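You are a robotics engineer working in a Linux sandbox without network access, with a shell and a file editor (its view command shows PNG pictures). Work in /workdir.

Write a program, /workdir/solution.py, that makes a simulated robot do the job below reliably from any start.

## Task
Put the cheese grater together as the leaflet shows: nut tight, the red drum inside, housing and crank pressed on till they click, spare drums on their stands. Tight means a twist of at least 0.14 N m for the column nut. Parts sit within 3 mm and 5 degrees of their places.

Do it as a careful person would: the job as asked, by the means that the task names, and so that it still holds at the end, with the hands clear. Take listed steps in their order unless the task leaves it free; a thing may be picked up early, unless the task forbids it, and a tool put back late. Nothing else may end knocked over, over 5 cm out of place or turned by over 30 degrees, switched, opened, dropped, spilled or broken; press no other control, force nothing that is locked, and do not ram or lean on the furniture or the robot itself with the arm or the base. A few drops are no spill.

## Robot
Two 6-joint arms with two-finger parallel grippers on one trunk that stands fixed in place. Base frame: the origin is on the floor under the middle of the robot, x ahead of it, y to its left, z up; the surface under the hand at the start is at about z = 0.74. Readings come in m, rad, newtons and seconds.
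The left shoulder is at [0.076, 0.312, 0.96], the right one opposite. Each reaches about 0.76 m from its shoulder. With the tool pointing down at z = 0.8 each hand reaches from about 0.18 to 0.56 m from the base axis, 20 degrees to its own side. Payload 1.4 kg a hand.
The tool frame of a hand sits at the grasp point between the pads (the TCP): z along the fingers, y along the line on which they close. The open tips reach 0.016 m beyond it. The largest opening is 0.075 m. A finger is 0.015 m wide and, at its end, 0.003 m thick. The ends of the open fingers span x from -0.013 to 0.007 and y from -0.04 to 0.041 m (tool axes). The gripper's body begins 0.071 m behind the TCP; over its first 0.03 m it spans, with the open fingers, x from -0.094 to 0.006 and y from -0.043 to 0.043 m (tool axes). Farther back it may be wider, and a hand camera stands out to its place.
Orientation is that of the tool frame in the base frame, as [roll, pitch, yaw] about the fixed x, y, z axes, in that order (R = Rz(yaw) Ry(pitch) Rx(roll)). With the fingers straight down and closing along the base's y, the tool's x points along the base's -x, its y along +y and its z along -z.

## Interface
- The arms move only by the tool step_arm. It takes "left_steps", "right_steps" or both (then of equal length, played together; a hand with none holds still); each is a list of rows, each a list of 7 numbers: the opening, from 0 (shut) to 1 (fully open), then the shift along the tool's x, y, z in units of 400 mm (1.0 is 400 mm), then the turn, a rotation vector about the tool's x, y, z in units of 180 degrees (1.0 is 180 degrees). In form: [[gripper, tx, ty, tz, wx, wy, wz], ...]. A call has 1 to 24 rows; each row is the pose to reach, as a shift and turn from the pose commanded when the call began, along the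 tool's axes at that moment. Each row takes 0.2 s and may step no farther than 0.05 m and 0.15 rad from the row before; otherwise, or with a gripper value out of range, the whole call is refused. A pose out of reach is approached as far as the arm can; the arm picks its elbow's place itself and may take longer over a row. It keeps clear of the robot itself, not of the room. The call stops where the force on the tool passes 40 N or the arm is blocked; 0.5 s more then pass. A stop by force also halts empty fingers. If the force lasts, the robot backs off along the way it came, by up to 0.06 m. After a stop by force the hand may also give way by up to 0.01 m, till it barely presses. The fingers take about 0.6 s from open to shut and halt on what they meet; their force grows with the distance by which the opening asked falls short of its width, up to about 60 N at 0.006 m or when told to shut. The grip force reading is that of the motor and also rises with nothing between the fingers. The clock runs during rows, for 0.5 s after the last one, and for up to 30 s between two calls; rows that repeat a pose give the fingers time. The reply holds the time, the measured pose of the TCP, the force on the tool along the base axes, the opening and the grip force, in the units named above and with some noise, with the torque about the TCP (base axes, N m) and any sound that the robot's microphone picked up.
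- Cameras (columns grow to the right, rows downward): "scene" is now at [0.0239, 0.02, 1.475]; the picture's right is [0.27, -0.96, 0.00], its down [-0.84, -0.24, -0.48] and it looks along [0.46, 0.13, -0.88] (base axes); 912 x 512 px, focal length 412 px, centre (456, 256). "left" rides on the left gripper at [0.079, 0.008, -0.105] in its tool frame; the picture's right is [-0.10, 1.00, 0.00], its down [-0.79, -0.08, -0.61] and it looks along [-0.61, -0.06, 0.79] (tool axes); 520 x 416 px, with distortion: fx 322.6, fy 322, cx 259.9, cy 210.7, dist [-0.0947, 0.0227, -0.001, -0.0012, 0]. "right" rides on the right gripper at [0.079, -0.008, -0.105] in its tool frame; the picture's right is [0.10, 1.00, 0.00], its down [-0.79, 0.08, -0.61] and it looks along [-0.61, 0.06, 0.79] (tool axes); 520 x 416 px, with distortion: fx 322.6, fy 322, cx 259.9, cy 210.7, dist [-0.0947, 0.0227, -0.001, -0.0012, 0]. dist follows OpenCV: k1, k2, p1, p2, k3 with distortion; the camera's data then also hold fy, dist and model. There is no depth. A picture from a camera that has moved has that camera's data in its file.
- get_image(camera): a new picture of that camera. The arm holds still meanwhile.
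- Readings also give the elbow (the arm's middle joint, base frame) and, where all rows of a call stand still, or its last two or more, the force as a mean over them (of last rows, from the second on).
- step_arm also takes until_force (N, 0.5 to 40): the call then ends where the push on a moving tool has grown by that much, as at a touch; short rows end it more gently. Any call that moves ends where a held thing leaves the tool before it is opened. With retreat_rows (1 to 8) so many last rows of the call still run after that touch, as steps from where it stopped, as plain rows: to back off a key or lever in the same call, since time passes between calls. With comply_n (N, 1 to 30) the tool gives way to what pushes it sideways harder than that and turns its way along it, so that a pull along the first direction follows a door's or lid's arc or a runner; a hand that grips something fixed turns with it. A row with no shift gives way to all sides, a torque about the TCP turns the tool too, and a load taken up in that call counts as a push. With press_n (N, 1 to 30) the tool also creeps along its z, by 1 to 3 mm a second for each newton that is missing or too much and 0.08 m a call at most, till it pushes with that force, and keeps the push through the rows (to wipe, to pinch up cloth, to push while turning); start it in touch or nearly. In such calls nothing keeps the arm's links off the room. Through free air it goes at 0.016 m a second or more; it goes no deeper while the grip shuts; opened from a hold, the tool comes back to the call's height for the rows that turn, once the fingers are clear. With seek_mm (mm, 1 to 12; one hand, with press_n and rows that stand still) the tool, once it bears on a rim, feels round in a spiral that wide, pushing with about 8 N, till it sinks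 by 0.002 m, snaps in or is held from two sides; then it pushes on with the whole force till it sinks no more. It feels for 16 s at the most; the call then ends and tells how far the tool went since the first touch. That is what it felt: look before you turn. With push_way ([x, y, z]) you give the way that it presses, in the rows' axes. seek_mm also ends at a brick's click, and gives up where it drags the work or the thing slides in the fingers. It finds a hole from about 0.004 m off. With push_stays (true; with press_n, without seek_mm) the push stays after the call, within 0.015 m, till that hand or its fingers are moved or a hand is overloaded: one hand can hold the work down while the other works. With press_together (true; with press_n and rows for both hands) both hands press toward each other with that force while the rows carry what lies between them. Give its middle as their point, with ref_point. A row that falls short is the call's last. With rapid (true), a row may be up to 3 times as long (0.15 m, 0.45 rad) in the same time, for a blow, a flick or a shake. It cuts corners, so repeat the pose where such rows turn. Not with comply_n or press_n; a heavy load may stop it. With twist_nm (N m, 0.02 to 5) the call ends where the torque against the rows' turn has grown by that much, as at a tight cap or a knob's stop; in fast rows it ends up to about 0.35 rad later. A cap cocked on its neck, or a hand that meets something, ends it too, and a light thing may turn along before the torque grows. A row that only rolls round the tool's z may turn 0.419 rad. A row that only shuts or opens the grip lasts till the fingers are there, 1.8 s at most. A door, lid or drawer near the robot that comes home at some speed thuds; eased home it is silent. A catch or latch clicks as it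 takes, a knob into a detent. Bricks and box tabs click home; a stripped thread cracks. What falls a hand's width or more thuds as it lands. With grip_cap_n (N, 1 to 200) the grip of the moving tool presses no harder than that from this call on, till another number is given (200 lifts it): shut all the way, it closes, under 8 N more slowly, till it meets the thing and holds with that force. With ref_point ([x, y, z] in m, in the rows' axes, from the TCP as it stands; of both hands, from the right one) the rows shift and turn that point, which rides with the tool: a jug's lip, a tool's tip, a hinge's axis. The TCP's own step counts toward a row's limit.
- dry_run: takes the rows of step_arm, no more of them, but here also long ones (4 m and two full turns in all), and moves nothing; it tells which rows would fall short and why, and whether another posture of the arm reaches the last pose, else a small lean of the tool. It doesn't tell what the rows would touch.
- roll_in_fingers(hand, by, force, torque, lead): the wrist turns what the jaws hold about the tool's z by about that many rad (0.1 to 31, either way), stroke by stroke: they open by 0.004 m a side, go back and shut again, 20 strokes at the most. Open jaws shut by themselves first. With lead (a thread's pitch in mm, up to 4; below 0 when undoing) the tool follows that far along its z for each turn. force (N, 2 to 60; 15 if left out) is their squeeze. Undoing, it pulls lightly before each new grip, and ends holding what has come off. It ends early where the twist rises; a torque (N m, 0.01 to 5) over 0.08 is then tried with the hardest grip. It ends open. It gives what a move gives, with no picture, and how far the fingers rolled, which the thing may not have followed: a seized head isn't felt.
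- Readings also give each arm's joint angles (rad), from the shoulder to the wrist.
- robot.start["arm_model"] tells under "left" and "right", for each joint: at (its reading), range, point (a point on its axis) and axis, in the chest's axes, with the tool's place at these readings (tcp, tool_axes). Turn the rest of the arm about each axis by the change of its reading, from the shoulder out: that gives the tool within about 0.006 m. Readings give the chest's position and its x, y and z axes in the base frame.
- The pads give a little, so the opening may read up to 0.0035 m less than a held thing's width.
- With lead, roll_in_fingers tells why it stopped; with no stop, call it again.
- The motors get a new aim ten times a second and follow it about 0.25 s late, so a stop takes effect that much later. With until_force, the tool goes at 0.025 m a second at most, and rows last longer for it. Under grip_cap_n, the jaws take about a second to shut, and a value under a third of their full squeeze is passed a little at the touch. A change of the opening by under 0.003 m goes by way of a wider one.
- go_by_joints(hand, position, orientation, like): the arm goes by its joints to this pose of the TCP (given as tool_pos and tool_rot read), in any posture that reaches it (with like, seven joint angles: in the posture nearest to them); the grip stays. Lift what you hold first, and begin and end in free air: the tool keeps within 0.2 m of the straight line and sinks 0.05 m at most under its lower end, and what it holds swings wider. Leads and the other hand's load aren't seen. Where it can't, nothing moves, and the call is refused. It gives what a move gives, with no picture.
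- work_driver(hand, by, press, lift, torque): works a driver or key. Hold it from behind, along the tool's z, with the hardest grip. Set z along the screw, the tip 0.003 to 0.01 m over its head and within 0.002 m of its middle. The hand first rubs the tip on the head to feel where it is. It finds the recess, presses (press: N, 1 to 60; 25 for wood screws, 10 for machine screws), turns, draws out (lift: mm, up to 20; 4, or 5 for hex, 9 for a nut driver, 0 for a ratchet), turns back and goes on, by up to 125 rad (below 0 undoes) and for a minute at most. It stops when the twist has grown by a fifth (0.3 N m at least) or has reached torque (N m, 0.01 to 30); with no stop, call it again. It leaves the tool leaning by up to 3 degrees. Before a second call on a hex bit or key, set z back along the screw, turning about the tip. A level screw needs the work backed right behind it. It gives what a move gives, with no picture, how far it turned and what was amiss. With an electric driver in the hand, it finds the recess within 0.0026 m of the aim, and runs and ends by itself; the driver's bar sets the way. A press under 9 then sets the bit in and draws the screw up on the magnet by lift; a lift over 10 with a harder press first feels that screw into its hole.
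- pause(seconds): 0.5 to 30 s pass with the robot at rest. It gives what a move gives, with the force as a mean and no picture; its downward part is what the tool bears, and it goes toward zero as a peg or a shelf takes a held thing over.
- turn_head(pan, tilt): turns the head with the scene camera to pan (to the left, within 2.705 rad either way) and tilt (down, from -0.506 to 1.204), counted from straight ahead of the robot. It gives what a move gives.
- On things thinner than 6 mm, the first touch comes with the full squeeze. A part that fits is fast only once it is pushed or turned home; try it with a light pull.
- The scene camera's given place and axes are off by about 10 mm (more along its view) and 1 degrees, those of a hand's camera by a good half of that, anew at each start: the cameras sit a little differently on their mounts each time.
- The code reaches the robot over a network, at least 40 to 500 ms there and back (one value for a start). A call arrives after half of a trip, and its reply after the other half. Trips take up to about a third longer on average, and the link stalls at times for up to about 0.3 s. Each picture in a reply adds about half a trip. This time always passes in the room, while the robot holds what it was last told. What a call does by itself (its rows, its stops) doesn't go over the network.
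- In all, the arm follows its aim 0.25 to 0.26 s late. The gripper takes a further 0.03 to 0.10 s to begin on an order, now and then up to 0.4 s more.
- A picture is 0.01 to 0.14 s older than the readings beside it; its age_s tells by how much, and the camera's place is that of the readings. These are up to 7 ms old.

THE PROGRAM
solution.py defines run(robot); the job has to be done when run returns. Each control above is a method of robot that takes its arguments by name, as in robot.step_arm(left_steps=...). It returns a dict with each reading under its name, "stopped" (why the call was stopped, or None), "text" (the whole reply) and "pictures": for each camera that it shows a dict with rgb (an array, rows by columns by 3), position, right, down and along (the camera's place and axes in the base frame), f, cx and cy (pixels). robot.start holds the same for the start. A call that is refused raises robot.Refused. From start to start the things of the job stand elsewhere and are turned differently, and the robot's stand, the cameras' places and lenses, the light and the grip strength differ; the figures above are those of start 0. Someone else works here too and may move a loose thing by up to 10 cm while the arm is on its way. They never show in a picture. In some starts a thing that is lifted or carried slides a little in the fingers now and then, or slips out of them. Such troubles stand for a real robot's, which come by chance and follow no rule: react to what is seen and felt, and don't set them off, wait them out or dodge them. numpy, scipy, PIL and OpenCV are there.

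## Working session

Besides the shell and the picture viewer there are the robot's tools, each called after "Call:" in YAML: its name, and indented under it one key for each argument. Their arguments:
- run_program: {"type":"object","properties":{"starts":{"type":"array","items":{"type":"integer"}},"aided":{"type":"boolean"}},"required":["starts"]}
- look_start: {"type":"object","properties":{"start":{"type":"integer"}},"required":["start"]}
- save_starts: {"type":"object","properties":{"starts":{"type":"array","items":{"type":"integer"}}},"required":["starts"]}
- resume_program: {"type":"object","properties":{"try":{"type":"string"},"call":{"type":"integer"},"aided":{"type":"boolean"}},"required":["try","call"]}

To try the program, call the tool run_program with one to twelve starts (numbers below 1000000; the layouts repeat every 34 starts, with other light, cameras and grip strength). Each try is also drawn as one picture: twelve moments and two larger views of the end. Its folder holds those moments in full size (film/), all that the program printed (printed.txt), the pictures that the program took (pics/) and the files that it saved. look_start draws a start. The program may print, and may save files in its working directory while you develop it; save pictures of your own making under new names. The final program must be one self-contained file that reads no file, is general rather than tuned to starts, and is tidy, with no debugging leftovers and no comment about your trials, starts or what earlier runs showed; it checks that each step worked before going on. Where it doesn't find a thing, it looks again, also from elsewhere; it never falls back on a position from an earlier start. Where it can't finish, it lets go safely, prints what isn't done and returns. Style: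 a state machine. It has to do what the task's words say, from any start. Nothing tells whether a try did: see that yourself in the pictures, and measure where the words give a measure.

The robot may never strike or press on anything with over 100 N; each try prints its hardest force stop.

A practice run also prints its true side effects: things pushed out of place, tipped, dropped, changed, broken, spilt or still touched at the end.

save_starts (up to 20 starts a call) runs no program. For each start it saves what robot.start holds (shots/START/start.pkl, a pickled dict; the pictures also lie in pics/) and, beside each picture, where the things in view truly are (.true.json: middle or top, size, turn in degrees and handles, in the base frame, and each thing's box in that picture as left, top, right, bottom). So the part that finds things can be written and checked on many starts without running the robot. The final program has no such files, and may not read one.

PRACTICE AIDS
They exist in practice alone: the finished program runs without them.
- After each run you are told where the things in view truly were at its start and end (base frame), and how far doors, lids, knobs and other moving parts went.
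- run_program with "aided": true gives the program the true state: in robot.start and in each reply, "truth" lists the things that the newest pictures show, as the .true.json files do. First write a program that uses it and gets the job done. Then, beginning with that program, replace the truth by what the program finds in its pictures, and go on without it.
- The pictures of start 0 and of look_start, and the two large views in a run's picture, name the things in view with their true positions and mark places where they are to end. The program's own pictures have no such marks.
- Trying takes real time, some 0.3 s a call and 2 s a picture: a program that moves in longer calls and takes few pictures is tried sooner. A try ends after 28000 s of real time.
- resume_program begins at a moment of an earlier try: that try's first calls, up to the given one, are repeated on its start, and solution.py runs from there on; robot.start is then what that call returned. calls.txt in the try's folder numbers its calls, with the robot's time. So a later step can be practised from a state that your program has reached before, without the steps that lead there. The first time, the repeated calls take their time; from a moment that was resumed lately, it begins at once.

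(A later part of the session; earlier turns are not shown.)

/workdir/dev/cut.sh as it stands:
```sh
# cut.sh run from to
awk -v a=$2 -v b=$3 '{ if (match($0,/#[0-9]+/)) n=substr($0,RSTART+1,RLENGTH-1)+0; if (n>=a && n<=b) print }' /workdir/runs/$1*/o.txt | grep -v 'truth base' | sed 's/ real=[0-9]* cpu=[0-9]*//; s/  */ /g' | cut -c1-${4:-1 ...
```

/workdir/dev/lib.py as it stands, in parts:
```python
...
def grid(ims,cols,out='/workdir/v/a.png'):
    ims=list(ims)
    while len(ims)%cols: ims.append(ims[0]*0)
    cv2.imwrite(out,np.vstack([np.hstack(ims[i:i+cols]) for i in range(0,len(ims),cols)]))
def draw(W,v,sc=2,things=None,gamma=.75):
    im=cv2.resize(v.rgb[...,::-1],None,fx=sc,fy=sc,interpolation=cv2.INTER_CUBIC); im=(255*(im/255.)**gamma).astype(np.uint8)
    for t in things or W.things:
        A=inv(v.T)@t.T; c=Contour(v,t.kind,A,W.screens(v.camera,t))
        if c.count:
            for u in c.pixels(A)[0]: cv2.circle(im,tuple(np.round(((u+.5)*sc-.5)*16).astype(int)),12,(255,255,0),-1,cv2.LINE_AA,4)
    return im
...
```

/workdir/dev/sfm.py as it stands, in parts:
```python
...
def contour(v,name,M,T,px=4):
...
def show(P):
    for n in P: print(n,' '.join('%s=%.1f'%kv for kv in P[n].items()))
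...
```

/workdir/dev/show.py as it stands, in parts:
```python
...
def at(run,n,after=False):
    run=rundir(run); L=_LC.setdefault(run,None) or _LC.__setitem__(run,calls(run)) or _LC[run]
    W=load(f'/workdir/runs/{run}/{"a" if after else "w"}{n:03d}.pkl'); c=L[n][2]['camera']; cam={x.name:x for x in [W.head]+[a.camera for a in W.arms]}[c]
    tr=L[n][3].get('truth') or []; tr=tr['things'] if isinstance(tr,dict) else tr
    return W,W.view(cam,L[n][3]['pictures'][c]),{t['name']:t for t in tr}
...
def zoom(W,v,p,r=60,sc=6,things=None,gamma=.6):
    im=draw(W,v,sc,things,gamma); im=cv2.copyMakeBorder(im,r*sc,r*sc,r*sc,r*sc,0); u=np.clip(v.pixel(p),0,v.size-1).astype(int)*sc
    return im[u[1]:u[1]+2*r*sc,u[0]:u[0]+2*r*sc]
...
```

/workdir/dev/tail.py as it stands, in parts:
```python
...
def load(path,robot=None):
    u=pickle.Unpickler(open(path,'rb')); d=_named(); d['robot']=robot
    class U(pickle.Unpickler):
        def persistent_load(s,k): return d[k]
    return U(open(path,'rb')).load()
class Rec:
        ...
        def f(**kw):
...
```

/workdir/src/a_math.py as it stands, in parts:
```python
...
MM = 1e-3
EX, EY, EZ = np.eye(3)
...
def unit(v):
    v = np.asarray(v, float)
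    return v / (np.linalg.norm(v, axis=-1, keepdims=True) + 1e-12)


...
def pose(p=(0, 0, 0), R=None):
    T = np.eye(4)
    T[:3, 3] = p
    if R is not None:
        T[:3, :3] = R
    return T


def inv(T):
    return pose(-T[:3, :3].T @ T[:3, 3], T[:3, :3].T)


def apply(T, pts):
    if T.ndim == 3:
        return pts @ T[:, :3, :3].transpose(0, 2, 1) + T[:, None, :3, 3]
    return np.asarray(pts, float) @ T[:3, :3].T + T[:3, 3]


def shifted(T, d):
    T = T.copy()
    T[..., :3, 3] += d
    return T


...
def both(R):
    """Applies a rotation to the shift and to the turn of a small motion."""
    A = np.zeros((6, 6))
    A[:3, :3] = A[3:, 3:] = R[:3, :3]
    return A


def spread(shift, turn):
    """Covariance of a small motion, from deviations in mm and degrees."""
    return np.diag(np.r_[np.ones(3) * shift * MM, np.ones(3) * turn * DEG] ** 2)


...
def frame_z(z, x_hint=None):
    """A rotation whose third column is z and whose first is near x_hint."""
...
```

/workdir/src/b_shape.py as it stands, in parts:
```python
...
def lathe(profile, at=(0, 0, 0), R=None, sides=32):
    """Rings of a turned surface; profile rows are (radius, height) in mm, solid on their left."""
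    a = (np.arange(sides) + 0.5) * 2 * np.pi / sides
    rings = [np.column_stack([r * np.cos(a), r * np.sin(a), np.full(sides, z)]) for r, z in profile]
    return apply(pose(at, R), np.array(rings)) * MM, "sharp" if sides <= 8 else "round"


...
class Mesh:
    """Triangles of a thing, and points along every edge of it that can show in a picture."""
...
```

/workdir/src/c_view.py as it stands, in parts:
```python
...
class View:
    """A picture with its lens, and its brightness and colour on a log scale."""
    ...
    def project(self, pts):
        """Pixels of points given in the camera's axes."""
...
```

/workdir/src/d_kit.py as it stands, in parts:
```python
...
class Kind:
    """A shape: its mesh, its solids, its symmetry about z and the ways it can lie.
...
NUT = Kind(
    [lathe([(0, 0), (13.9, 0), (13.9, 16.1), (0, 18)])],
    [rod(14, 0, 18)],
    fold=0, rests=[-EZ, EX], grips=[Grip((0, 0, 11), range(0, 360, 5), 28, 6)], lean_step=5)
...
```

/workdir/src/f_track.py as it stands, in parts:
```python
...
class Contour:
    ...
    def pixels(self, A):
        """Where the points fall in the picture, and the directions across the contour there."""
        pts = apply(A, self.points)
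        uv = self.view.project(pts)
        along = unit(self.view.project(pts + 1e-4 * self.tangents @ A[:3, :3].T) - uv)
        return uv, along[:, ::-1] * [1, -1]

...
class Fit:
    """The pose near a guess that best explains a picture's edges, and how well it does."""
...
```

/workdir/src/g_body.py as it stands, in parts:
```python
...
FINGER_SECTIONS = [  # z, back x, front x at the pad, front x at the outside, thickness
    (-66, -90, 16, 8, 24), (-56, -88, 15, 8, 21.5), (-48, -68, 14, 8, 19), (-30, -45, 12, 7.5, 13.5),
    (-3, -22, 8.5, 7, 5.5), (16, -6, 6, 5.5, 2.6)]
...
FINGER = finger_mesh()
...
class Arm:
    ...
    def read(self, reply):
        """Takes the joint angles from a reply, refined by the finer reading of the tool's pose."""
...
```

View /workdir/v/a.png

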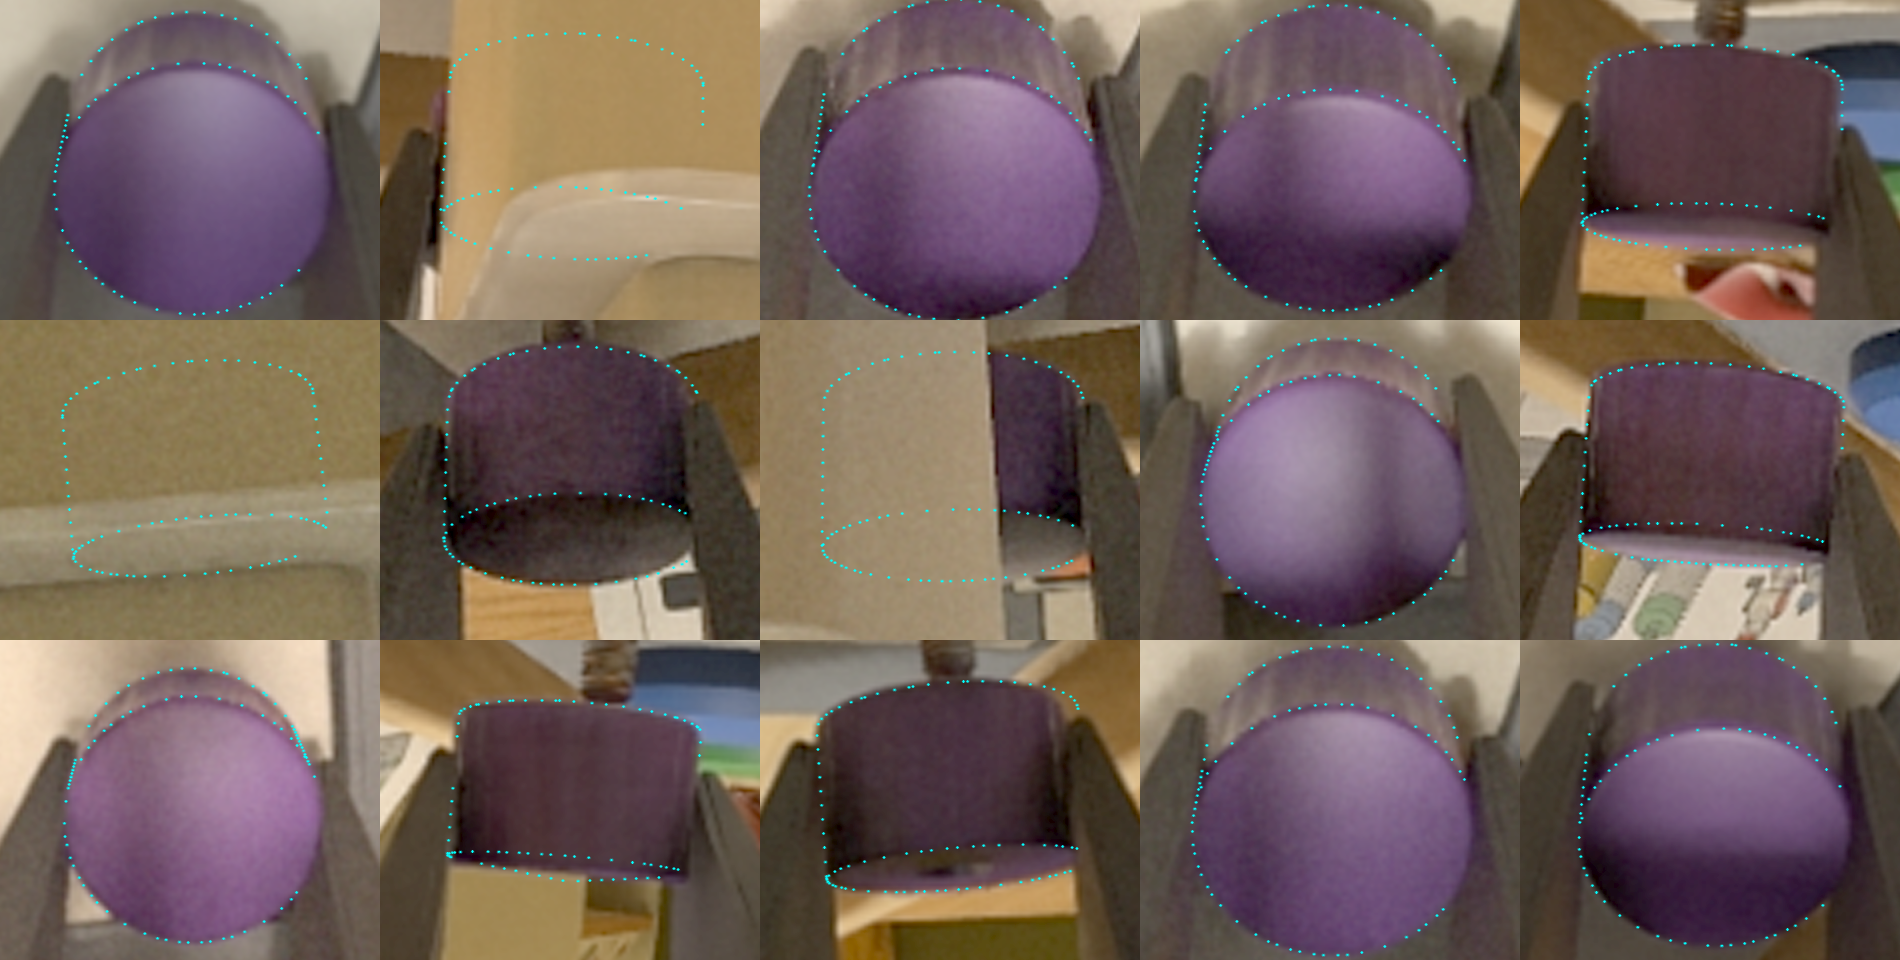

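```bash
cd /workdir; cat > dev/c6.py <<'E'
exec(open('/workdir/dev/lib.py').read())
D=pickle.load(open('/tmp/nuts.pkl','rb'))
skip={('47',68),('34',181),('36',162),('61',172)}
D=[d for d in D if d['end'] and (d['r'][-2:],d['k']) not in skip]
for d in D: d['v']=View(d['rgb'],d['focal'],d['centre'],d['dist'],None)
m=lambda A: apply(A,[0,0,.009])*1e3
def fm(margin,ext):
    sections = FINGER_SECTIONS + [(16 + margin, 0, 0, 0, 0)]
    rings = [[(front + margin+ext, -margin, z), (outer + margin, thick + margin, z),(back - margin, thick + margin, z), (back - margin, -margin, z)] for z, back, front, outer, thick in sections]
    return Mesh([(np.array(rings) * MM, "sharp")], 0.05)
def test(tag,K,F,starts=(-3,0,3),show=False):
    E=[];Q=[]; ims=[]
    for d in D:
        Tt=inv(d['cam']); sc=[(F, Tt @ np.diag([1, s, 1, 1]) @ pose(EY * d['width'] / 2)) for s in (1, -1)]
        ray=unit(m(d['truth'])); e=[]; A0=shifted(d['A'],ray*((m(d['truth'])-m(d['A']))@ray)*MM)
        for s in starts:
            B=both(frame_z(ray)); f=Fit(d['v'],K,shifted(A0,s*MM*ray),B@spread(np.array([1,1,3]),2)@B.T,sc); e.append((m(f.A)-m(d['truth']))@ray); Q.append(f.quality)
        E.append(e)
        if show:
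            v=d['v']; S=4; im=cv2.resize(v.rgb[...,::-1],None,fx=S,fy=S,interpolation=cv2.INTER_CUBIC); im=(255*(im/255.)**.6).astype(np.uint8)
            for u in f.contour.pixels(f.A)[0]: cv2.circle(im,tuple(np.round(((u+.5)*S-.5)*16).astype(int)),12,(255,255,0),-1,cv2.LINE_AA,4)
            u=v.project(m(f.A)).astype(int)*S; ims.append(im[u[1]-160:u[1]+160,u[0]-190:u[0]+190])
    if show: grid(ims,5)
    E=np.array(E); print(tag,'mean %.1f sd %.1f q%.2f'%(E.mean(),E.std(),np.mean(Q)),' '.join('%s:%s'%(d['r'][-2:],'/'.join('%.0f'%x for x in e)) for d,e in zip(D,E)))
    return E
if __name__=='__main__':
  test('base',NUT,FINGER)
  for mg,ex in [(1.3,15),(2,0),(2,15),(2.8,0),(2.8,15)]: test('m%.1f e%d'%(mg,ex),NUT,fm(mg,ex))
E
OMP_NUM_THREADS=1 python3 dev/c6.py
```

```text
base mean -2.6 sd 2.7 q0.84 37:-1/-1/-1 44:-1/-1/-1 55:-2/-2/-2 64:-3/-2/-2 39:-1/-1/-1 49:-2/-2/-2 53:-2/-2/-2 34:-11/-10/-2 36:-6/-6/-5 40:-2/-2/-1 43:-4/-2/-1 52:-0/-0/0 61:-11/-11/1 73:-2/-2/-2 87:-2/-2/-1
m1.3 e15 mean -3.2 sd 2.9 q0.84 37:-1/-1/-1 44:-1/-1/-1 55:-2/-2/-2 64:-4/-3/-3 39:-2/-1/-1 49:-2/-2/-2 53:-2/-2/-2 34:-10/-10/-9 36:-8/-7/-7 40:-2/-2/-1 43:-8/-4/-2 52:-0/-0/-0 61:-10/-10/-3 73:-3/-2/-2 87:-2/-2/-1
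m2.0 e0 mean -2.7 sd 2.8 q0.84 37:-1/-1/-1 44:-1/-1/-1 55:-2/-2/-2 64:-3/-3/-3 39:-1/-1/-1 49:-2/-2/-2 53:-2/-2/-2 34:-10/-9/-3 36:-6/-6/-6 40:-2/-2/-2 43:-6/-2/-2 52:-0/-0/0 61:-11/-10/2 73:-3/-3/-2 87:-2/-2/-1
m2.0 e15 mean -3.5 sd 3.1 q0.85 37:-1/-1/-1 44:-1/-1/-1 55:-2/-2/-2 64:-4/-4/-4 39:-2/-1/-1 49:-2/-2/-2 53:-2/-2/-2 34:-10/-10/-9 36:-8/-7/-7 40:-2/-2/-2 43:-8/-8/-3 52:-0/-0/-0 61:-10/-10/-9 73:-3/-3/-2 87:-2/-2/-1
m2.8 e0 mean -2.7 sd 2.6 q0.84 37:-2/-1/-1 44:-2/-1/-1 55:-2/-2/-2 64:-3/-3/-3 39:-2/-1/-1 49:-2/-2/-2 53:-2/-2/-2 34:-10/-2/-2 36:-6/-6/-6 40:-2/-2/-2 43:-8/-2/-2 52:-0/-0/-0 61:-11/-10/2 73:-3/-3/-3 87:-2/-2/-2
m2.8 e15 mean -3.6 sd 3.1 q0.85 37:-2/-1/-1 44:-2/-1/-1 55:-2/-2/-2 64:-4/-4/-4 39:-2/-1/-1 49:-2/-2/-2 53:-2/-2/-2 34:-10/-10/-10 36:-8/-7/-7 40:-2/-2/-2 43:-9/-8/-3 52:-1/-0/-0 61:-10/-10/-8 73:-3/-3/-3 87:-2/-2/-2
```

```bash
cd /workdir; cat > /tmp/c.py <<'E'
__name__='x'
exec(open('/workdir/dev/c6.py').read())
def K(r0,r,h,top): return Kind([lathe([(0,0),(r0,0),(r,h),(0,top)])],NUT.solids,fold=0)
def qual(k):
    Q=[]
    for d in D:
        Tt=inv(d['cam']); sc=[(FINGER, Tt @ np.diag([1, s, 1, 1]) @ pose(EY * d['width'] / 2)) for s in (1, -1)]
        ray=unit(m(d['truth'])); A0=shifted(d['A'],ray*((m(d['truth'])-m(d['A']))@ray)*MM); B=both(frame_z(ray))
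        Q.append(Fit(d['v'],k,A0,B@spread(np.array([1,1,.3]),2)@B.T,sc).quality)
    return np.mean(Q)
for h in (16.1,17,17.5,18):
    print(h,['%.3f'%qual(K(r,r,h,18)) for r in (13.7,13.85,14,14.15)])
for h,r in [(17.5,14),(18,14),(18,13.9)]: test('%s %s'%(h,r),K(r,r,h,18),FINGER,show=True)
E
OMP_NUM_THREADS=1 python3 /tmp/c.py
```

```text
16.1 ['0.757', '0.799', '0.808', '0.812']
17 ['0.834', '0.854', '0.843', '0.812']
17.5 ['0.868', '0.865', '0.842', '0.794']
18 ['0.853', '0.833', '0.792', '0.731']
17.5 14 mean 1.4 sd 1.1 q0.87 37:2/2/2 44:2/2/2 55:1/1/1 64:3/3/3 39:1/1/2 49:1/1/2 53:2/2/2 34:-0/-0/0 36:1/1/1 40:1/1/1 43:1/1/1 52:2/3/3 61:-2/-2/4 73:0/0/0 87:2/2/2
18 14 mean 2.7 sd 0.9 q0.88 37:3/3/3 44:3/3/3 55:2/2/2 64:4/5/5 39:2/2/2 49:2/2/2 53:3/3/3 34:2/2/2 36:3/3/3 40:2/2/2 43:3/3/4 52:3/3/3 61:3/3/3 73:1/1/1 87:3/3/3
18 13.9 mean 2.0 sd 1.0 q0.88 37:2/2/2 44:2/2/2 55:1/1/1 64:4/4/4 39:1/1/1 49:1/1/1 53:2/2/2 34:2/2/2 36:3/3/3 40:1/1/1 43:3/3/3 52:2/2/2 61:3/3/4 73:0/0/0 87:2/2/2
```

```bash
cd /workdir; sed -i '/^for h in (16.1/,$d' /tmp/c.py; cat >> /tmp/c.py <<'E'
for h,r in [(17.6,13.7),(17.8,13.7),(17.5,13.75),(17.7,13.75)]: test('%s %s'%(h,r),K(r,r,h,h),FINGER,starts=(-5,0,5),show=True)
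E
OMP_NUM_THREADS=1 python3 /tmp/c.py
```

```text
17.6 13.7 mean -0.4 sd 0.8 q0.88 37:-0/-0/0 44:-0/0/0 55:-1/-1/-1 64:1/1/2 39:-1/-1/-1 49:-1/-1/-1 53:-0/-0/-0 34:-1/-1/-0 36:-0/0/0 40:-2/-2/-1 43:0/0/1 52:-0/-0/-0 61:0/1/1 73:-2/-2/-2 87:-0/0/0
17.8 13.7 mean 0.2 sd 1.0 q0.88 37:0/0/0 44:0/0/1 55:-1/-1/-1 64:2/2/2 39:-1/-1/-0 49:-1/-0/-0 53:-0/0/0 34:0/0/0 36:1/1/1 40:-1/-1/-1 43:1/1/2 52:-0/-0/0 61:1/2/2 73:-2/-2/-2 87:0/1/1
17.5 13.75 mean -0.2 sd 0.7 q0.88 37:-0/0/0 44:0/0/0 55:-1/-1/-1 64:1/1/1 39:-1/-1/-1 49:-1/-0/-0 53:-0/-0/0 34:-1/-1/-1 36:-0/-0/0 40:-1/-1/-1 43:-0/0/0 52:0/0/0 61:-0/0/1 73:-2/-2/-2 87:0/0/1
17.7 13.75 mean 0.3 sd 0.9 q0.88 37:0/0/1 44:1/1/1 55:-1/-1/-1 64:2/2/2 39:-0/-0/-0 49:-0/-0/-0 53:0/0/0 34:-0/0/0 36:0/1/1 40:-1/-1/-1 43:1/1/1 52:0/0/0 61:1/1/2 73:-1/-1/-1 87:1/1/1
```

```bash
cd /workdir; bash dev/cut.sh 031_start61 44 172 130 | grep -v "twist" | cut -c1-130 | head -130
```

```text
 #44 pic scene
 nut True q0.89 n18 s2 d[-0.1 -0.1 0.2 0.1 0. 0.1] err [-9.4 -2.8 -0.8] tilt 0.2/0
== #44 t=92 inspect nut
 #47 pic left
 board False q0.73 n134 s50 d[-0. 0. -0. -0.4 0.5 0.1] 
 nut True q0.89 n97 s0 d[-0.1 0.1 -0.3 0.1 -0.3 -0.1] err [-10.9 -3.6 2.2] tilt 2.4/0
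 find nut True 1.29 err [-10.9 -3.6 2.2] tilt 2.4/0
== #47 t=103 plan nut
 plan right tilt 38 at [-7.3 0. 17.9] w 0.028 seat True cost 1.8
== #47 t=103 pick nut
 #50 pic right
 board False q0.81 n168 s61 d[ 0. 0.2 -0.2 -0.2 -0. -0.1] 
 nut True q0.89 n98 s2 d[ 0.3 0.5 -0.6 -0.9 2.4 -0.4] err [-11.6 -3.5 2.7] tilt 1.7/0
== #52 t=117 carry nut
 #54 pic right
 board False q0.81 n133 s45 d[ 0.2 0.1 -0.2 -0.1 -0. 0.1] 
 nut True q0.70 n82 s4 d[-0.5 15.8 -3.1 -0.2 0.1 0.1] err [-10.6 -3.5 19.9] tilt 1.8/0
 #56 pic right
 nut True q0.72 n84 s7 d[ 1.5 -15.7 -3.9 1.1 0.6 0.4] err [-12. -6.6 10.1] tilt 91.2/89
== #62 t=132 inspect nut
 #64 pic right
 nut True q0.72 n101 s6 d[ 0. 0.2 -0.5 1. -1.1 0.1] err [-15.1 -2.1 4.1] tilt 88.6/90
 find nut True 1.09 err [-15.1 -2.1 4.1] tilt 88.6/90
== #64 t=134 plan nut
 plan right tilt 37 at [-8.3 3. 15.8] w 0.028 seat True cost 2.1
== #64 t=134 pick nut
 #66 pic right
 nut True q0.55 n90 s9 d[-0.4 0.9 2.5 1.2 -0.8 -0.7] err [-14.2 -1.4 2.4] tilt 89.8/90
== #69 t=144 carry nut
 #71 pic right
 nut True q0.64 n78 s20 d[ 1.3 -2. -6.1 1.6 -0.2 0.9] err [-16.2 -1.8 7.8] tilt 91.4/88
 #73 pic right
 nut True q0.68 n79 s6 d[ 0.2 0.2 -2. 0. 0.1 -0.1] err [-13.5 -12.5 0.9] tilt 0.7/178
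== #73 t=151 fit nut
 #76 pic right
 nut True q0.72 n78 s8 d[-0.2 -0.8 -2. 4.2 0.8 -1.7] err [-14.8 -14. 1. ] tilt 4.8/179
 > to 3 #77 h 9.9 [4.2 2.5 9.9] [ 1.1 -1.6 0.4] F [-0.9, 0.9, 2.0] w 0.0266
 > to 3 #79 h 9.4 [6. 2.2 9.4] [ 0.6 -2. 0. ] F [-1.3, -1.1, 1.6] w 0.0266
 #81 pic right
 nut True q0.74 n77 s2 d[-0. -0.1 0.5 0.1 0.2 -0.3] err [-14.8 -13.7 -0.4] tilt 0.5/176
 #83 pic left
 nut True q0.50 n20 s6 d[-1.2 -0.9 0.1 -0. -0.1 -0.5] err [-14.6 -15.4 -0.3] tilt 0.8/176
 > to 3 #84 h 8.3 [3.8 1.9 8.3] [ 0.8 -1.5 0.1] F [0.0, -0.4, 1.0] w 0.0266
== #86 t=168 tighten nut
 #89 pic right
 nut True q0.63 n99 s19 d[ 0.2 2.8 1. 0.6 0.1 -0.3] err [-19. -21.7 5.9] tilt 0.4/180
 height 5.9
 truth nut [0.607, 0.026, 0.781] -45.0 180
 #115 pic right
 board False q0.70 n147 s45 d[-1. 0.7 0.6 -0.1 -0.3 -0.5] 
 nut True q0.43 n96 s8 d[-0.8 1.9 0.2 -0. 0.1 0.4] err [-15.8 -31.5 6.9] tilt 0.3/157
 height 5.0
 truth nut [0.604, 0.034, 0.779] -36.0 157
 #138 pic right
 board False q0.58 n150 s48 d[-1.7 0.3 0.2 -0.2 -0.2 -0.4] 
 nut True q0.46 n95 s9 d[-1.1 1.6 0.2 0. 0.1 0.3] err [-15.3 -33. 6.7] tilt 0.3/156
 height 4.7
 truth nut [0.604, 0.035, 0.779] -36.0 156
 #153 pic right
 nut False q0.37 n99 s17 d[-1.2 2.2 0.6 -0.1 0.2 0.4] err [-16.5 -34. 5. ] tilt 0.0/157
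PRINT Trouble: the nut is not seen on its stud.
== #153 t=364 recover nut
== #155 t=367 verify nut
 #156 pic right
 nut True q0.50 n102 s28 d[-4.1 12.8 -1.9 -6.9 -1.2 10.2] err [-12.3 -36.3 17.8] tilt 12.3/157
 #158 pic right
 nut True q0.86 n65 s32 d[ 21.6 -11.7 16.6 -0.8 -10.3 -29. ] err [-12.3 -5.6 3.7] tilt 21.8/157
 #160 pic right
 nut True q0.90 n53 s9 d[-1.6 -3.4 1.2 -1.5 -0.2 0.9] err [-9.6 -3.2 1.4] tilt 21.0/157
PRINT Trouble: the nut is not home.
 misfit 30.3 mm 21.0 deg in base [28.8 53.9 20. ]
 truth nut [0.604, 0.035, 0.779] -36.0 157
== #160 t=376 plan nut
 plan left tilt 30 at [ 4.7 -5.6 17.9] w 0.028 seat True cost 2.9
== #160 t=376 pick nut
 #163 pic left
 nut True q0.88 n68 s2 d[-0. 0. -0.6 -0. -1.8 -0.8] err [-9.6 -3.6 1.6] tilt 22.0/157
== #165 t=390 carry nut
 #167 pic left
 nut True q0.76 n85 s4 d[-0.3 0.1 -2.1 1.9 0.4 -1.2] err [-13.9 -4.1 3.4] tilt 24.0/155
 #169 pic left
 base False q0.63 n322 s43 d[-1.6 -1.9 2.4 0.8 0.6 0.2] err [-10. -2.9 1. ] tilt 0.0/0
 nut True q0.78 n84 s4 d[ 0.2 -0.1 -1.6 0.7 -0. 0. ] err [-10.8 3.6 2.8] tilt 0.5/180
== #169 t=397 fit nut
 #172 pic left
 nut True q0.76 n85 s2 d[ 0.2 -0. -0.5 0.2 -0. 0.1] err [-10.9 4.5 3.4] tilt 0.1/179
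```

```bash
cd /workdir; cat > /tmp/z.py <<'E'
import sys; sys.argv=['x']
exec(open('/workdir/dev/show.py').read())
ims=[]
for n in [47,54,64,66,89,158,160,163]:
    W,v,tr=at('031_start61',n,True)
    p=W.parts['nut']; ims.append(zoom(W,v,p.middle,60,4,[p]))
grid(ims,4)
E
python3 /tmp/z.py
```

```text
(no output)
```

View /workdir/v/a.png

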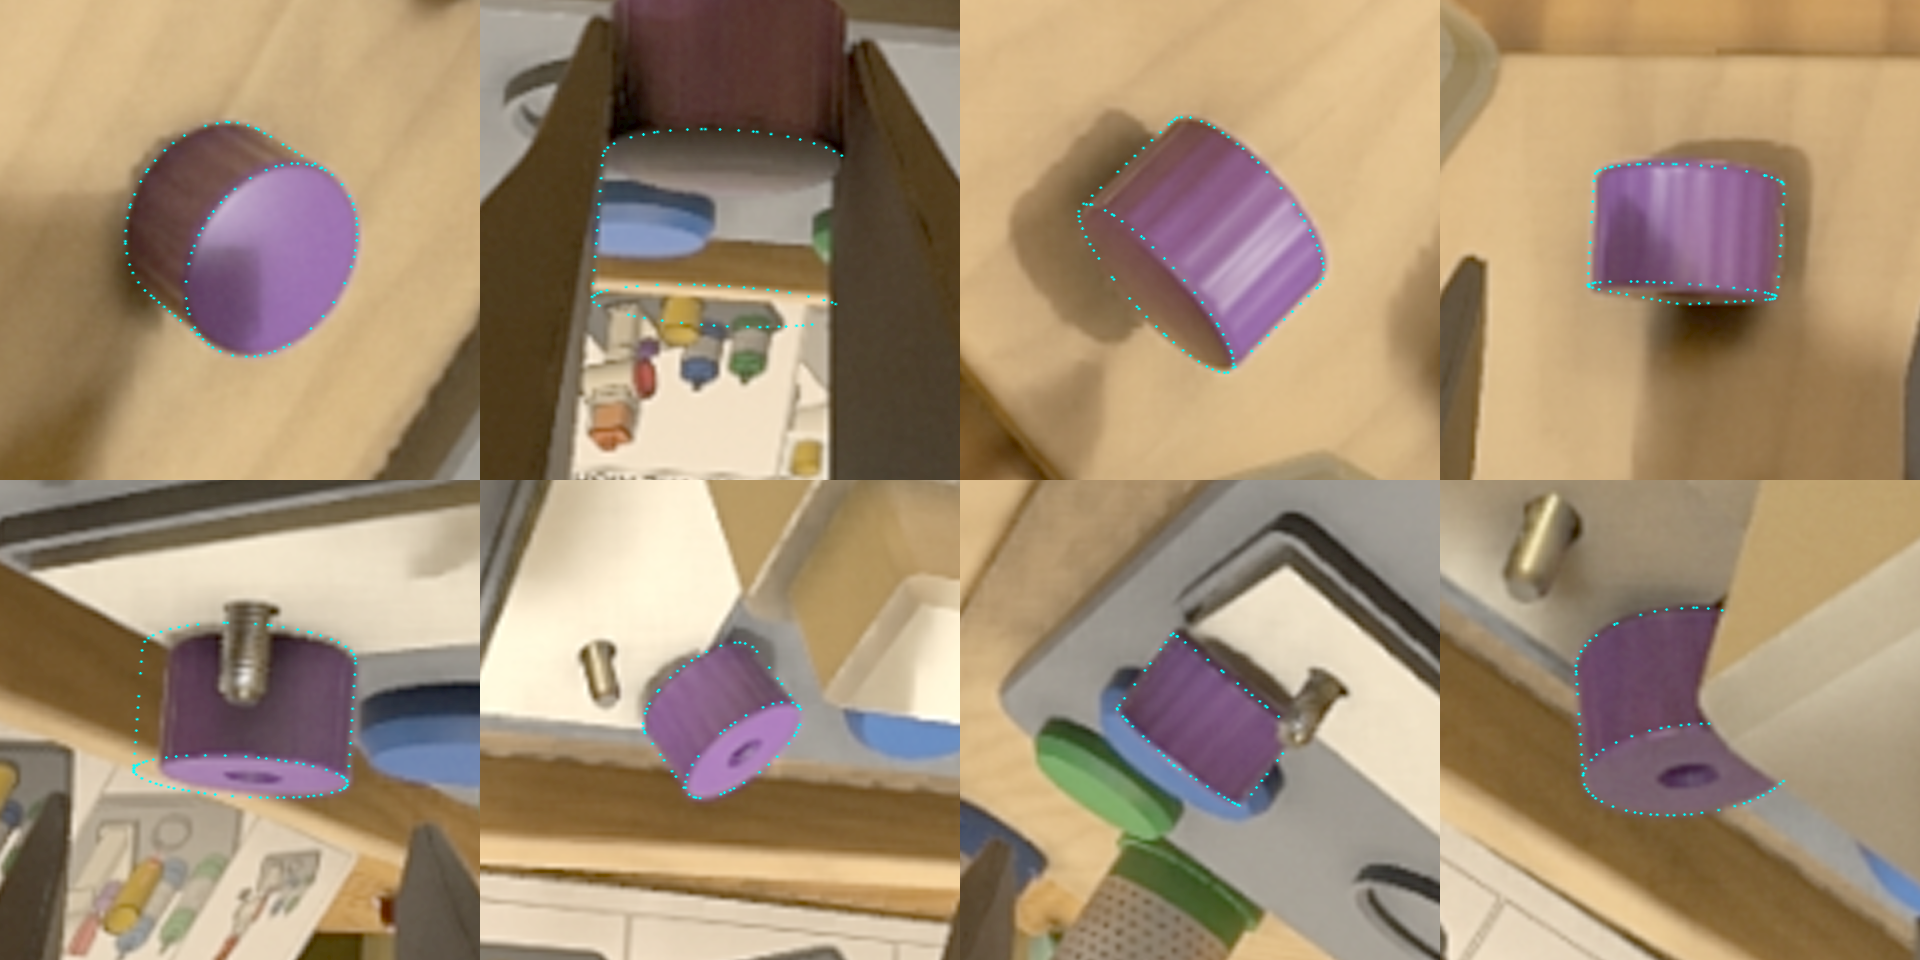

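```bash
cd /workdir; bash dev/cut.sh 031_start34 196 250 130 | grep -v twist; bash dev/cut.sh 031_start34 196 225 130 | grep twist | head -4;  cat > /tmp/z.py <<'E'
import sys; sys.argv=['x']
exec(open('/workdir/dev/show.py').read())
import subprocess,re
ims=[]
for r in ('031_start34','031_start36'):
  t=open(f'/workdir/runs/{r}/o.txt').read()
  for n in re.findall(r'#(\d+) pic \w+\n(?:.*board.*\n)?.*nut False.*\nPRINT',t)[:2]:
    W,v,tr=at(r,int(n),False)
    p=W.parts['nut']; ims.append(zoom(W,v,p.middle,60,4,[p]))
grid(ims,4)
E
python3 /tmp/z.py
```

```text
 #198 pic left
 > to 3 #199 h 6.0 [-0.1 0.9 6. ] [ 0.2 -0.1 0.1] F [0.9, -0.4, 3.2] w 0.0267
== #201 t=356 tighten nut
 #204 pic left
 board False q0.76 n174 s52 d[-0. 0.7 0. -0.1 0. 0. ] 
 nut True q0.78 n103 s16 d[-0.1 4.2 -2.6 -0.7 -0. -0. ] err [-9.4 6.6 1.5] tilt 0.4/0
 height 7.5
 truth nut [0.6, 0.057, 0.787] 132.0 0
 #220 pic left
PRINT Trouble: the nut is not seen on its stud.
== #220 t=409 recover nut
== #222 t=412 verify nut
 #223 pic left
 board False q0.74 n164 s66 d[-0.1 0.6 -0. -0.1 -0. 0. ] 
 #225 pic left
 nut True q0.86 n79 s5 d[-1.2 3.4 -0.8 -0.2 -0.1 -0. ] err [-9.5 5.5 0.6] tilt 0.2/0
 misfit 6.6 mm 0.2 deg in base [54.9 47.1 26.6]
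 truth nut [0.6, 0.058, 0.787] -175.0 0
== #225 t=416 tighten nut
 #227 pic left
 board False q0.79 n147 s44 d[-0.1 0.7 -0. -0.1 0. 0. ] 
 nut True q0.74 n103 s9 d[ 0.1 3.5 -2.2 -0.3 -0.1 -0.1] err [-9.7 5.8 0.9] tilt 0.2/0
 height 6.9
 truth nut [0.6, 0.058, 0.787] -175.0 0
 #244 pic left
PRINT Trouble: the nut is not seen on its stud.
== #244 t=467 recover nut
== #246 t=470 verify nut
 #247 pic left
 board False q0.73 n150 s60 d[-0.1 0.5 -0.2 -0.1 -0. 0. ] 
 #249 pic left
 nut True q0.84 n82 s8 d[-0.4 2.7 -0.7 -0.2 -0. -0. ] err [-9.6 5.7 0.7] tilt 0.2/0
 misfit 5.8 mm 0.2 deg in base [54.9 47.1 25.7]
 truth nut [0.6, 0.058, 0.786] -149.0 0
== #249 t=474 tighten nut
 twist 0.16 [-0.01, 0.1, 0.12] 0.0269 [ 1.1 0.5 -2.4]
 twist 0.04 [0.08, 0.12, 0.08] 0.0269 [ 0.4 1.2 -2.3]
 twist 0.03 [-0.05, -0.13, 0.13] 0.0273 [ 0.3 1.1 -0.3]
 twist 0.06 [-0.03, -0.17, 0.08] 0.0273 [ 0.6 1.3 -0.4]Traceback (most recent call last):
  File "/tmp/z.py", line 10, in <module>
    grid(ims,4)
    ~~~~^^^^^^^
  File "<string>", line 23, in grid
    return _nx.concatenate(arrs, 0, dtype=dtype, casting=casting)
           ~~~~~~~~~~~~~~~^^^^^^^^^^^^^^^^^^^^^^^^^^^^^^^^^^^^^^^
ValueError: need at least one array to concatenate
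```

```bash
cd /workdir; bash dev/cut.sh 031_start87 24 46 130;  bash dev/cut.sh 031_start40 175 192 130; bash dev/cut.sh 031_start52 293 315 130
```

```text
 #24 pic scene
== #24 t=73 inspect column
 #26 pic right
 column True q0.74 n358 s-0 d[ 0. 0.2 -0.1 -0. -0. -0. ] err [ 5.2 11.9 -8. ] tilt 6.1/0
 find column True 1.18 err [ 5.2 11.9 -8. ] tilt 6.1/0
== #26 t=78 plan column
 plan right tilt 6 at [ 0. -43.8 54. ] w 0.034 seat True cost 0.0
== #26 t=78 pick column
 #28 pic right
 column True q0.78 n417 s14 d[-2.6 9.9 -0.4 2.1 2. 0.6] err [-0.1 9.8 -4.1] tilt 4.9/0
PRINT Trouble: the column is not where it was.
== #28 t=86 recover column
== #28 t=86 search column
 #31 pic scene
 column True q0.74 n125 s20 d[11.4 5.9 -6.4 0.5 1.7 -0.8] err [-2.9 2.4 -1.7] tilt 3.5/0
== #31 t=92 inspect column
 #33 pic right
 column True q0.82 n446 s0 d[ 0.1 0.5 -0. -0.1 0. -0. ] err [13.4 12.2 4.1] tilt 3.7/0
 find column True 1.15 err [13.4 12.2 4.1] tilt 3.7/0
== #33 t=95 plan column
 plan right tilt 4 at [ 0. -43.8 54. ] w 0.034 seat True cost 0.0
== #33 t=95 pick column
 #35 pic right
 column True q0.80 n411 s12 d[-11.6 7. 13.4 -1.5 -0.4 -0.5] err [-2.2 5.4 -0.1] tilt 3.5/0
PRINT Trouble: the column is not where it was.
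== #35 t=102 recover column
== #35 t=102 search column
 #38 pic scene
 column True q0.76 n125 s12 d[ 3. 1.5 0. 0.5 0.5 -0.5] err [-4.1 2.8 -0.1] tilt 2.9/0
== #38 t=108 inspect column
 #40 pic right
 board False q0.88 n130 s47 d[ 9.7 3.5 -12.4 2.3 0.8 0.8] 
 column True q0.81 n449 s-0 d[-0.1 0.4 -0.1 -0.1 0. -0. ] err [ 4.3 10.2 -1.2] tilt 3.7/0
 find column True 1.24 err [ 4.3 10.2 -1.2] tilt 3.7/0
== #40 t=111 plan column
 plan right tilt 4 at [ 0. -43.8 54. ] w 0.034 seat True cost 0.0
== #40 t=111 pick column
 #42 pic right
 column True q0.79 n426 s30 d[-5.2 8.6 5.1 -1.1 0.1 0.4] err [-1.6 4.6 0.6] tilt 2.9/0
== #44 t=122 carry column
 #46 pic right
 column True q0.81 n336 s6 d[ 0.1 2.5 2.8 -0.3 -0. -0.2] err [-1.9 2.3 1.4] tilt 3.3/0
== #178 t=500 inspect housing
 #181 pic left
 housing True q0.74 n363 s0 d[ 0. 0. -0.1 -0. -0. 0. ] err [-4.5 1.7 1.7] tilt 0.3/0
 find housing True 1.00 err [-4.5 1.7 1.7] tilt 0.3/0
== #181 t=508 plan housing
 plan left tilt 20 at [ -2.5 -4.4 102. ] w 0.05 seat True cost 1.0
== #181 t=508 pick housing
 #183 pic left
 housing False q0.22 n401 s21 d[-16.2 1.8 0.1 3.5 7.1 -1.6] err [11.5 49.7 1.8] tilt 0.3/0
PRINT Trouble: the housing is not where it was.
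== #183 t=514 recover housing
== #183 t=514 search housing
 #186 pic scene
 housing False q0.32 n131 s15 d[ 2.7 -0.4 1.1 -1.5 -0.8 0.7] err [11.6 49.6 1.8] tilt 0.3/0
 housing True q0.87 n135 s0 d[ 0.1 0.1 -1.2 -0.1 -0.2 -0. ] err [-3.7 3.3 2.3] tilt 2.0/0
 find housing True 1.22 err [-3.7 3.3 2.3] tilt 2.0/0
== #186 t=521 inspect housing
 #188 pic left
 housing True q0.65 n377 s0 d[ 0. 0. -0. 0. 0. 0.] err [-4.9 1.2 1.6] tilt 0.2/0
 find housing True 0.81 err [-4.9 1.2 1.6] tilt 0.2/0
== #188 t=529 plan housing
 plan left tilt 20 at [ -2.5 -4.4 102. ] w 0.05 seat True cost 1.0
== #188 t=529 pick housing
 #190 pic left
 housing True q0.68 n311 s3 d[-0.2 -0.4 1.6 -1.3 -0.9 0.2] err [-4.8 1.4 0.6] tilt 1.1/0
== #192 t=539 carry housing
 #293 pic scene
== #293 t=686 inspect chute
 #296 pic right
 chute True q0.55 n312 s3 d[-1.3 -2.5 11.3 -0.2 -1.6 -3.7] err [ 1. -23.6 -11.6] tilt 7.7/0
 find chute True 1.14 err [ 1. -23.6 -11.6] tilt 7.7/0
== #296 t=695 plan chute
 plan right tilt 37 at [-0. 4.1 40.3] w 0.055 seat True cost 0.9
== #296 t=695 pick chute
 #298 pic right
 chute True q0.47 n287 s18 d[ 1.5 9.2 12.5 -1.3 -0. 0.7] err [ 12.7 -30.9 -7.4] tilt 8.3/0
PRINT Trouble: the chute is not where it was.
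== #298 t=700 recover chute
== #298 t=700 search chute
 #301 pic scene
 chute False q0.35 n74 s6 d[-1.8 0.1 1.3 0.1 -0.2 -0. ] err [ 12.8 -31. -7.4] tilt 8.3/0
 chute True q0.61 n72 s1 d[ 1. 0.1 1.2 0.2 -0.1 -0.3] err [ 6.4 -21.8 -13.7] tilt 10.3/0
 find chute True 1.10 err [ 6.4 -21.8 -13.7] tilt 10.3/0
== #301 t=705 inspect chute
 #303 pic right
 chute True q0.43 n273 s0 d[ 0. 0. 0. 0. -0.1 0. ] err [ 10.1 3.1 -10.4] tilt 85.8/0
 find chute True 0.94 err [ 10.1 3.1 -10.4] tilt 85.8/0
== #303 t=711 plan chute
 plan right tilt 9 at [-3.5 0. 41.1] w 0.049 seat False cost 5.4
== #303 t=711 pick chute
 #305 pic right
 chute True q0.47 n264 s13 d[-28. 0.4 1.5 0.7 -5.4 5.2] err [ -3.1 -17.6 -8.9] tilt 86.0/0
PRINT Trouble: the chute is not where it was.
== #305 t=723 recover chute
== #305 t=723 search chute
 #308 pic scene
 chute True q0.59 n61 s9 d[-1.8 -1. 2. 0.2 -0.5 -0.1] err [ -2.7 -17.1 -9.2] tilt 85.8/0
== #308 t=728 inspect chute
 #310 pic right
 chute True q0.61 n331 s0 d[-0. 0. 0. 0. 0. -0.] err [-7.9 -8. 1.4] tilt 0.4/0
 find chute True 1.17 err [-7.9 -8. 1.4] tilt 0.4/0
== #310 t=732 plan chute
 plan right tilt 30 at [-0. 4.1 40.3] w 0.055 seat True cost 0.6
== #310 t=732 pick chute
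 #312 pic right
 chute True q0.66 n325 s2 d[ 0. 1.5 -0.7 -0. 0. 0.1] err [-7.8 -7.6 2.5] tilt 0.2/0
== #314 t=741 carry chute
```

```bash
cd /workdir; cat > /tmp/z.py <<'E'
import sys; A=sys.argv[1:]; sys.argv=['x']
exec(open('/workdir/dev/show.py').read())
ims=[]
for a in A:
    if '_' in a: r=a; continue
    W,v,tr=at(r,int(a.rstrip('b')),not a.endswith('b'))
    im=draw(W,v,1.25)
    if v.camera.name=='scene': im=cv2.resize(im[60:600,140:976],(650,420),interpolation=cv2.INTER_AREA)
    ims.append(im)
grid(ims,3)
E
cp /tmp/z.py dev/six.py; python3 dev/six.py 031_start87 26 28 40 031_start52 296 298 303
```

```text
(no output)
```

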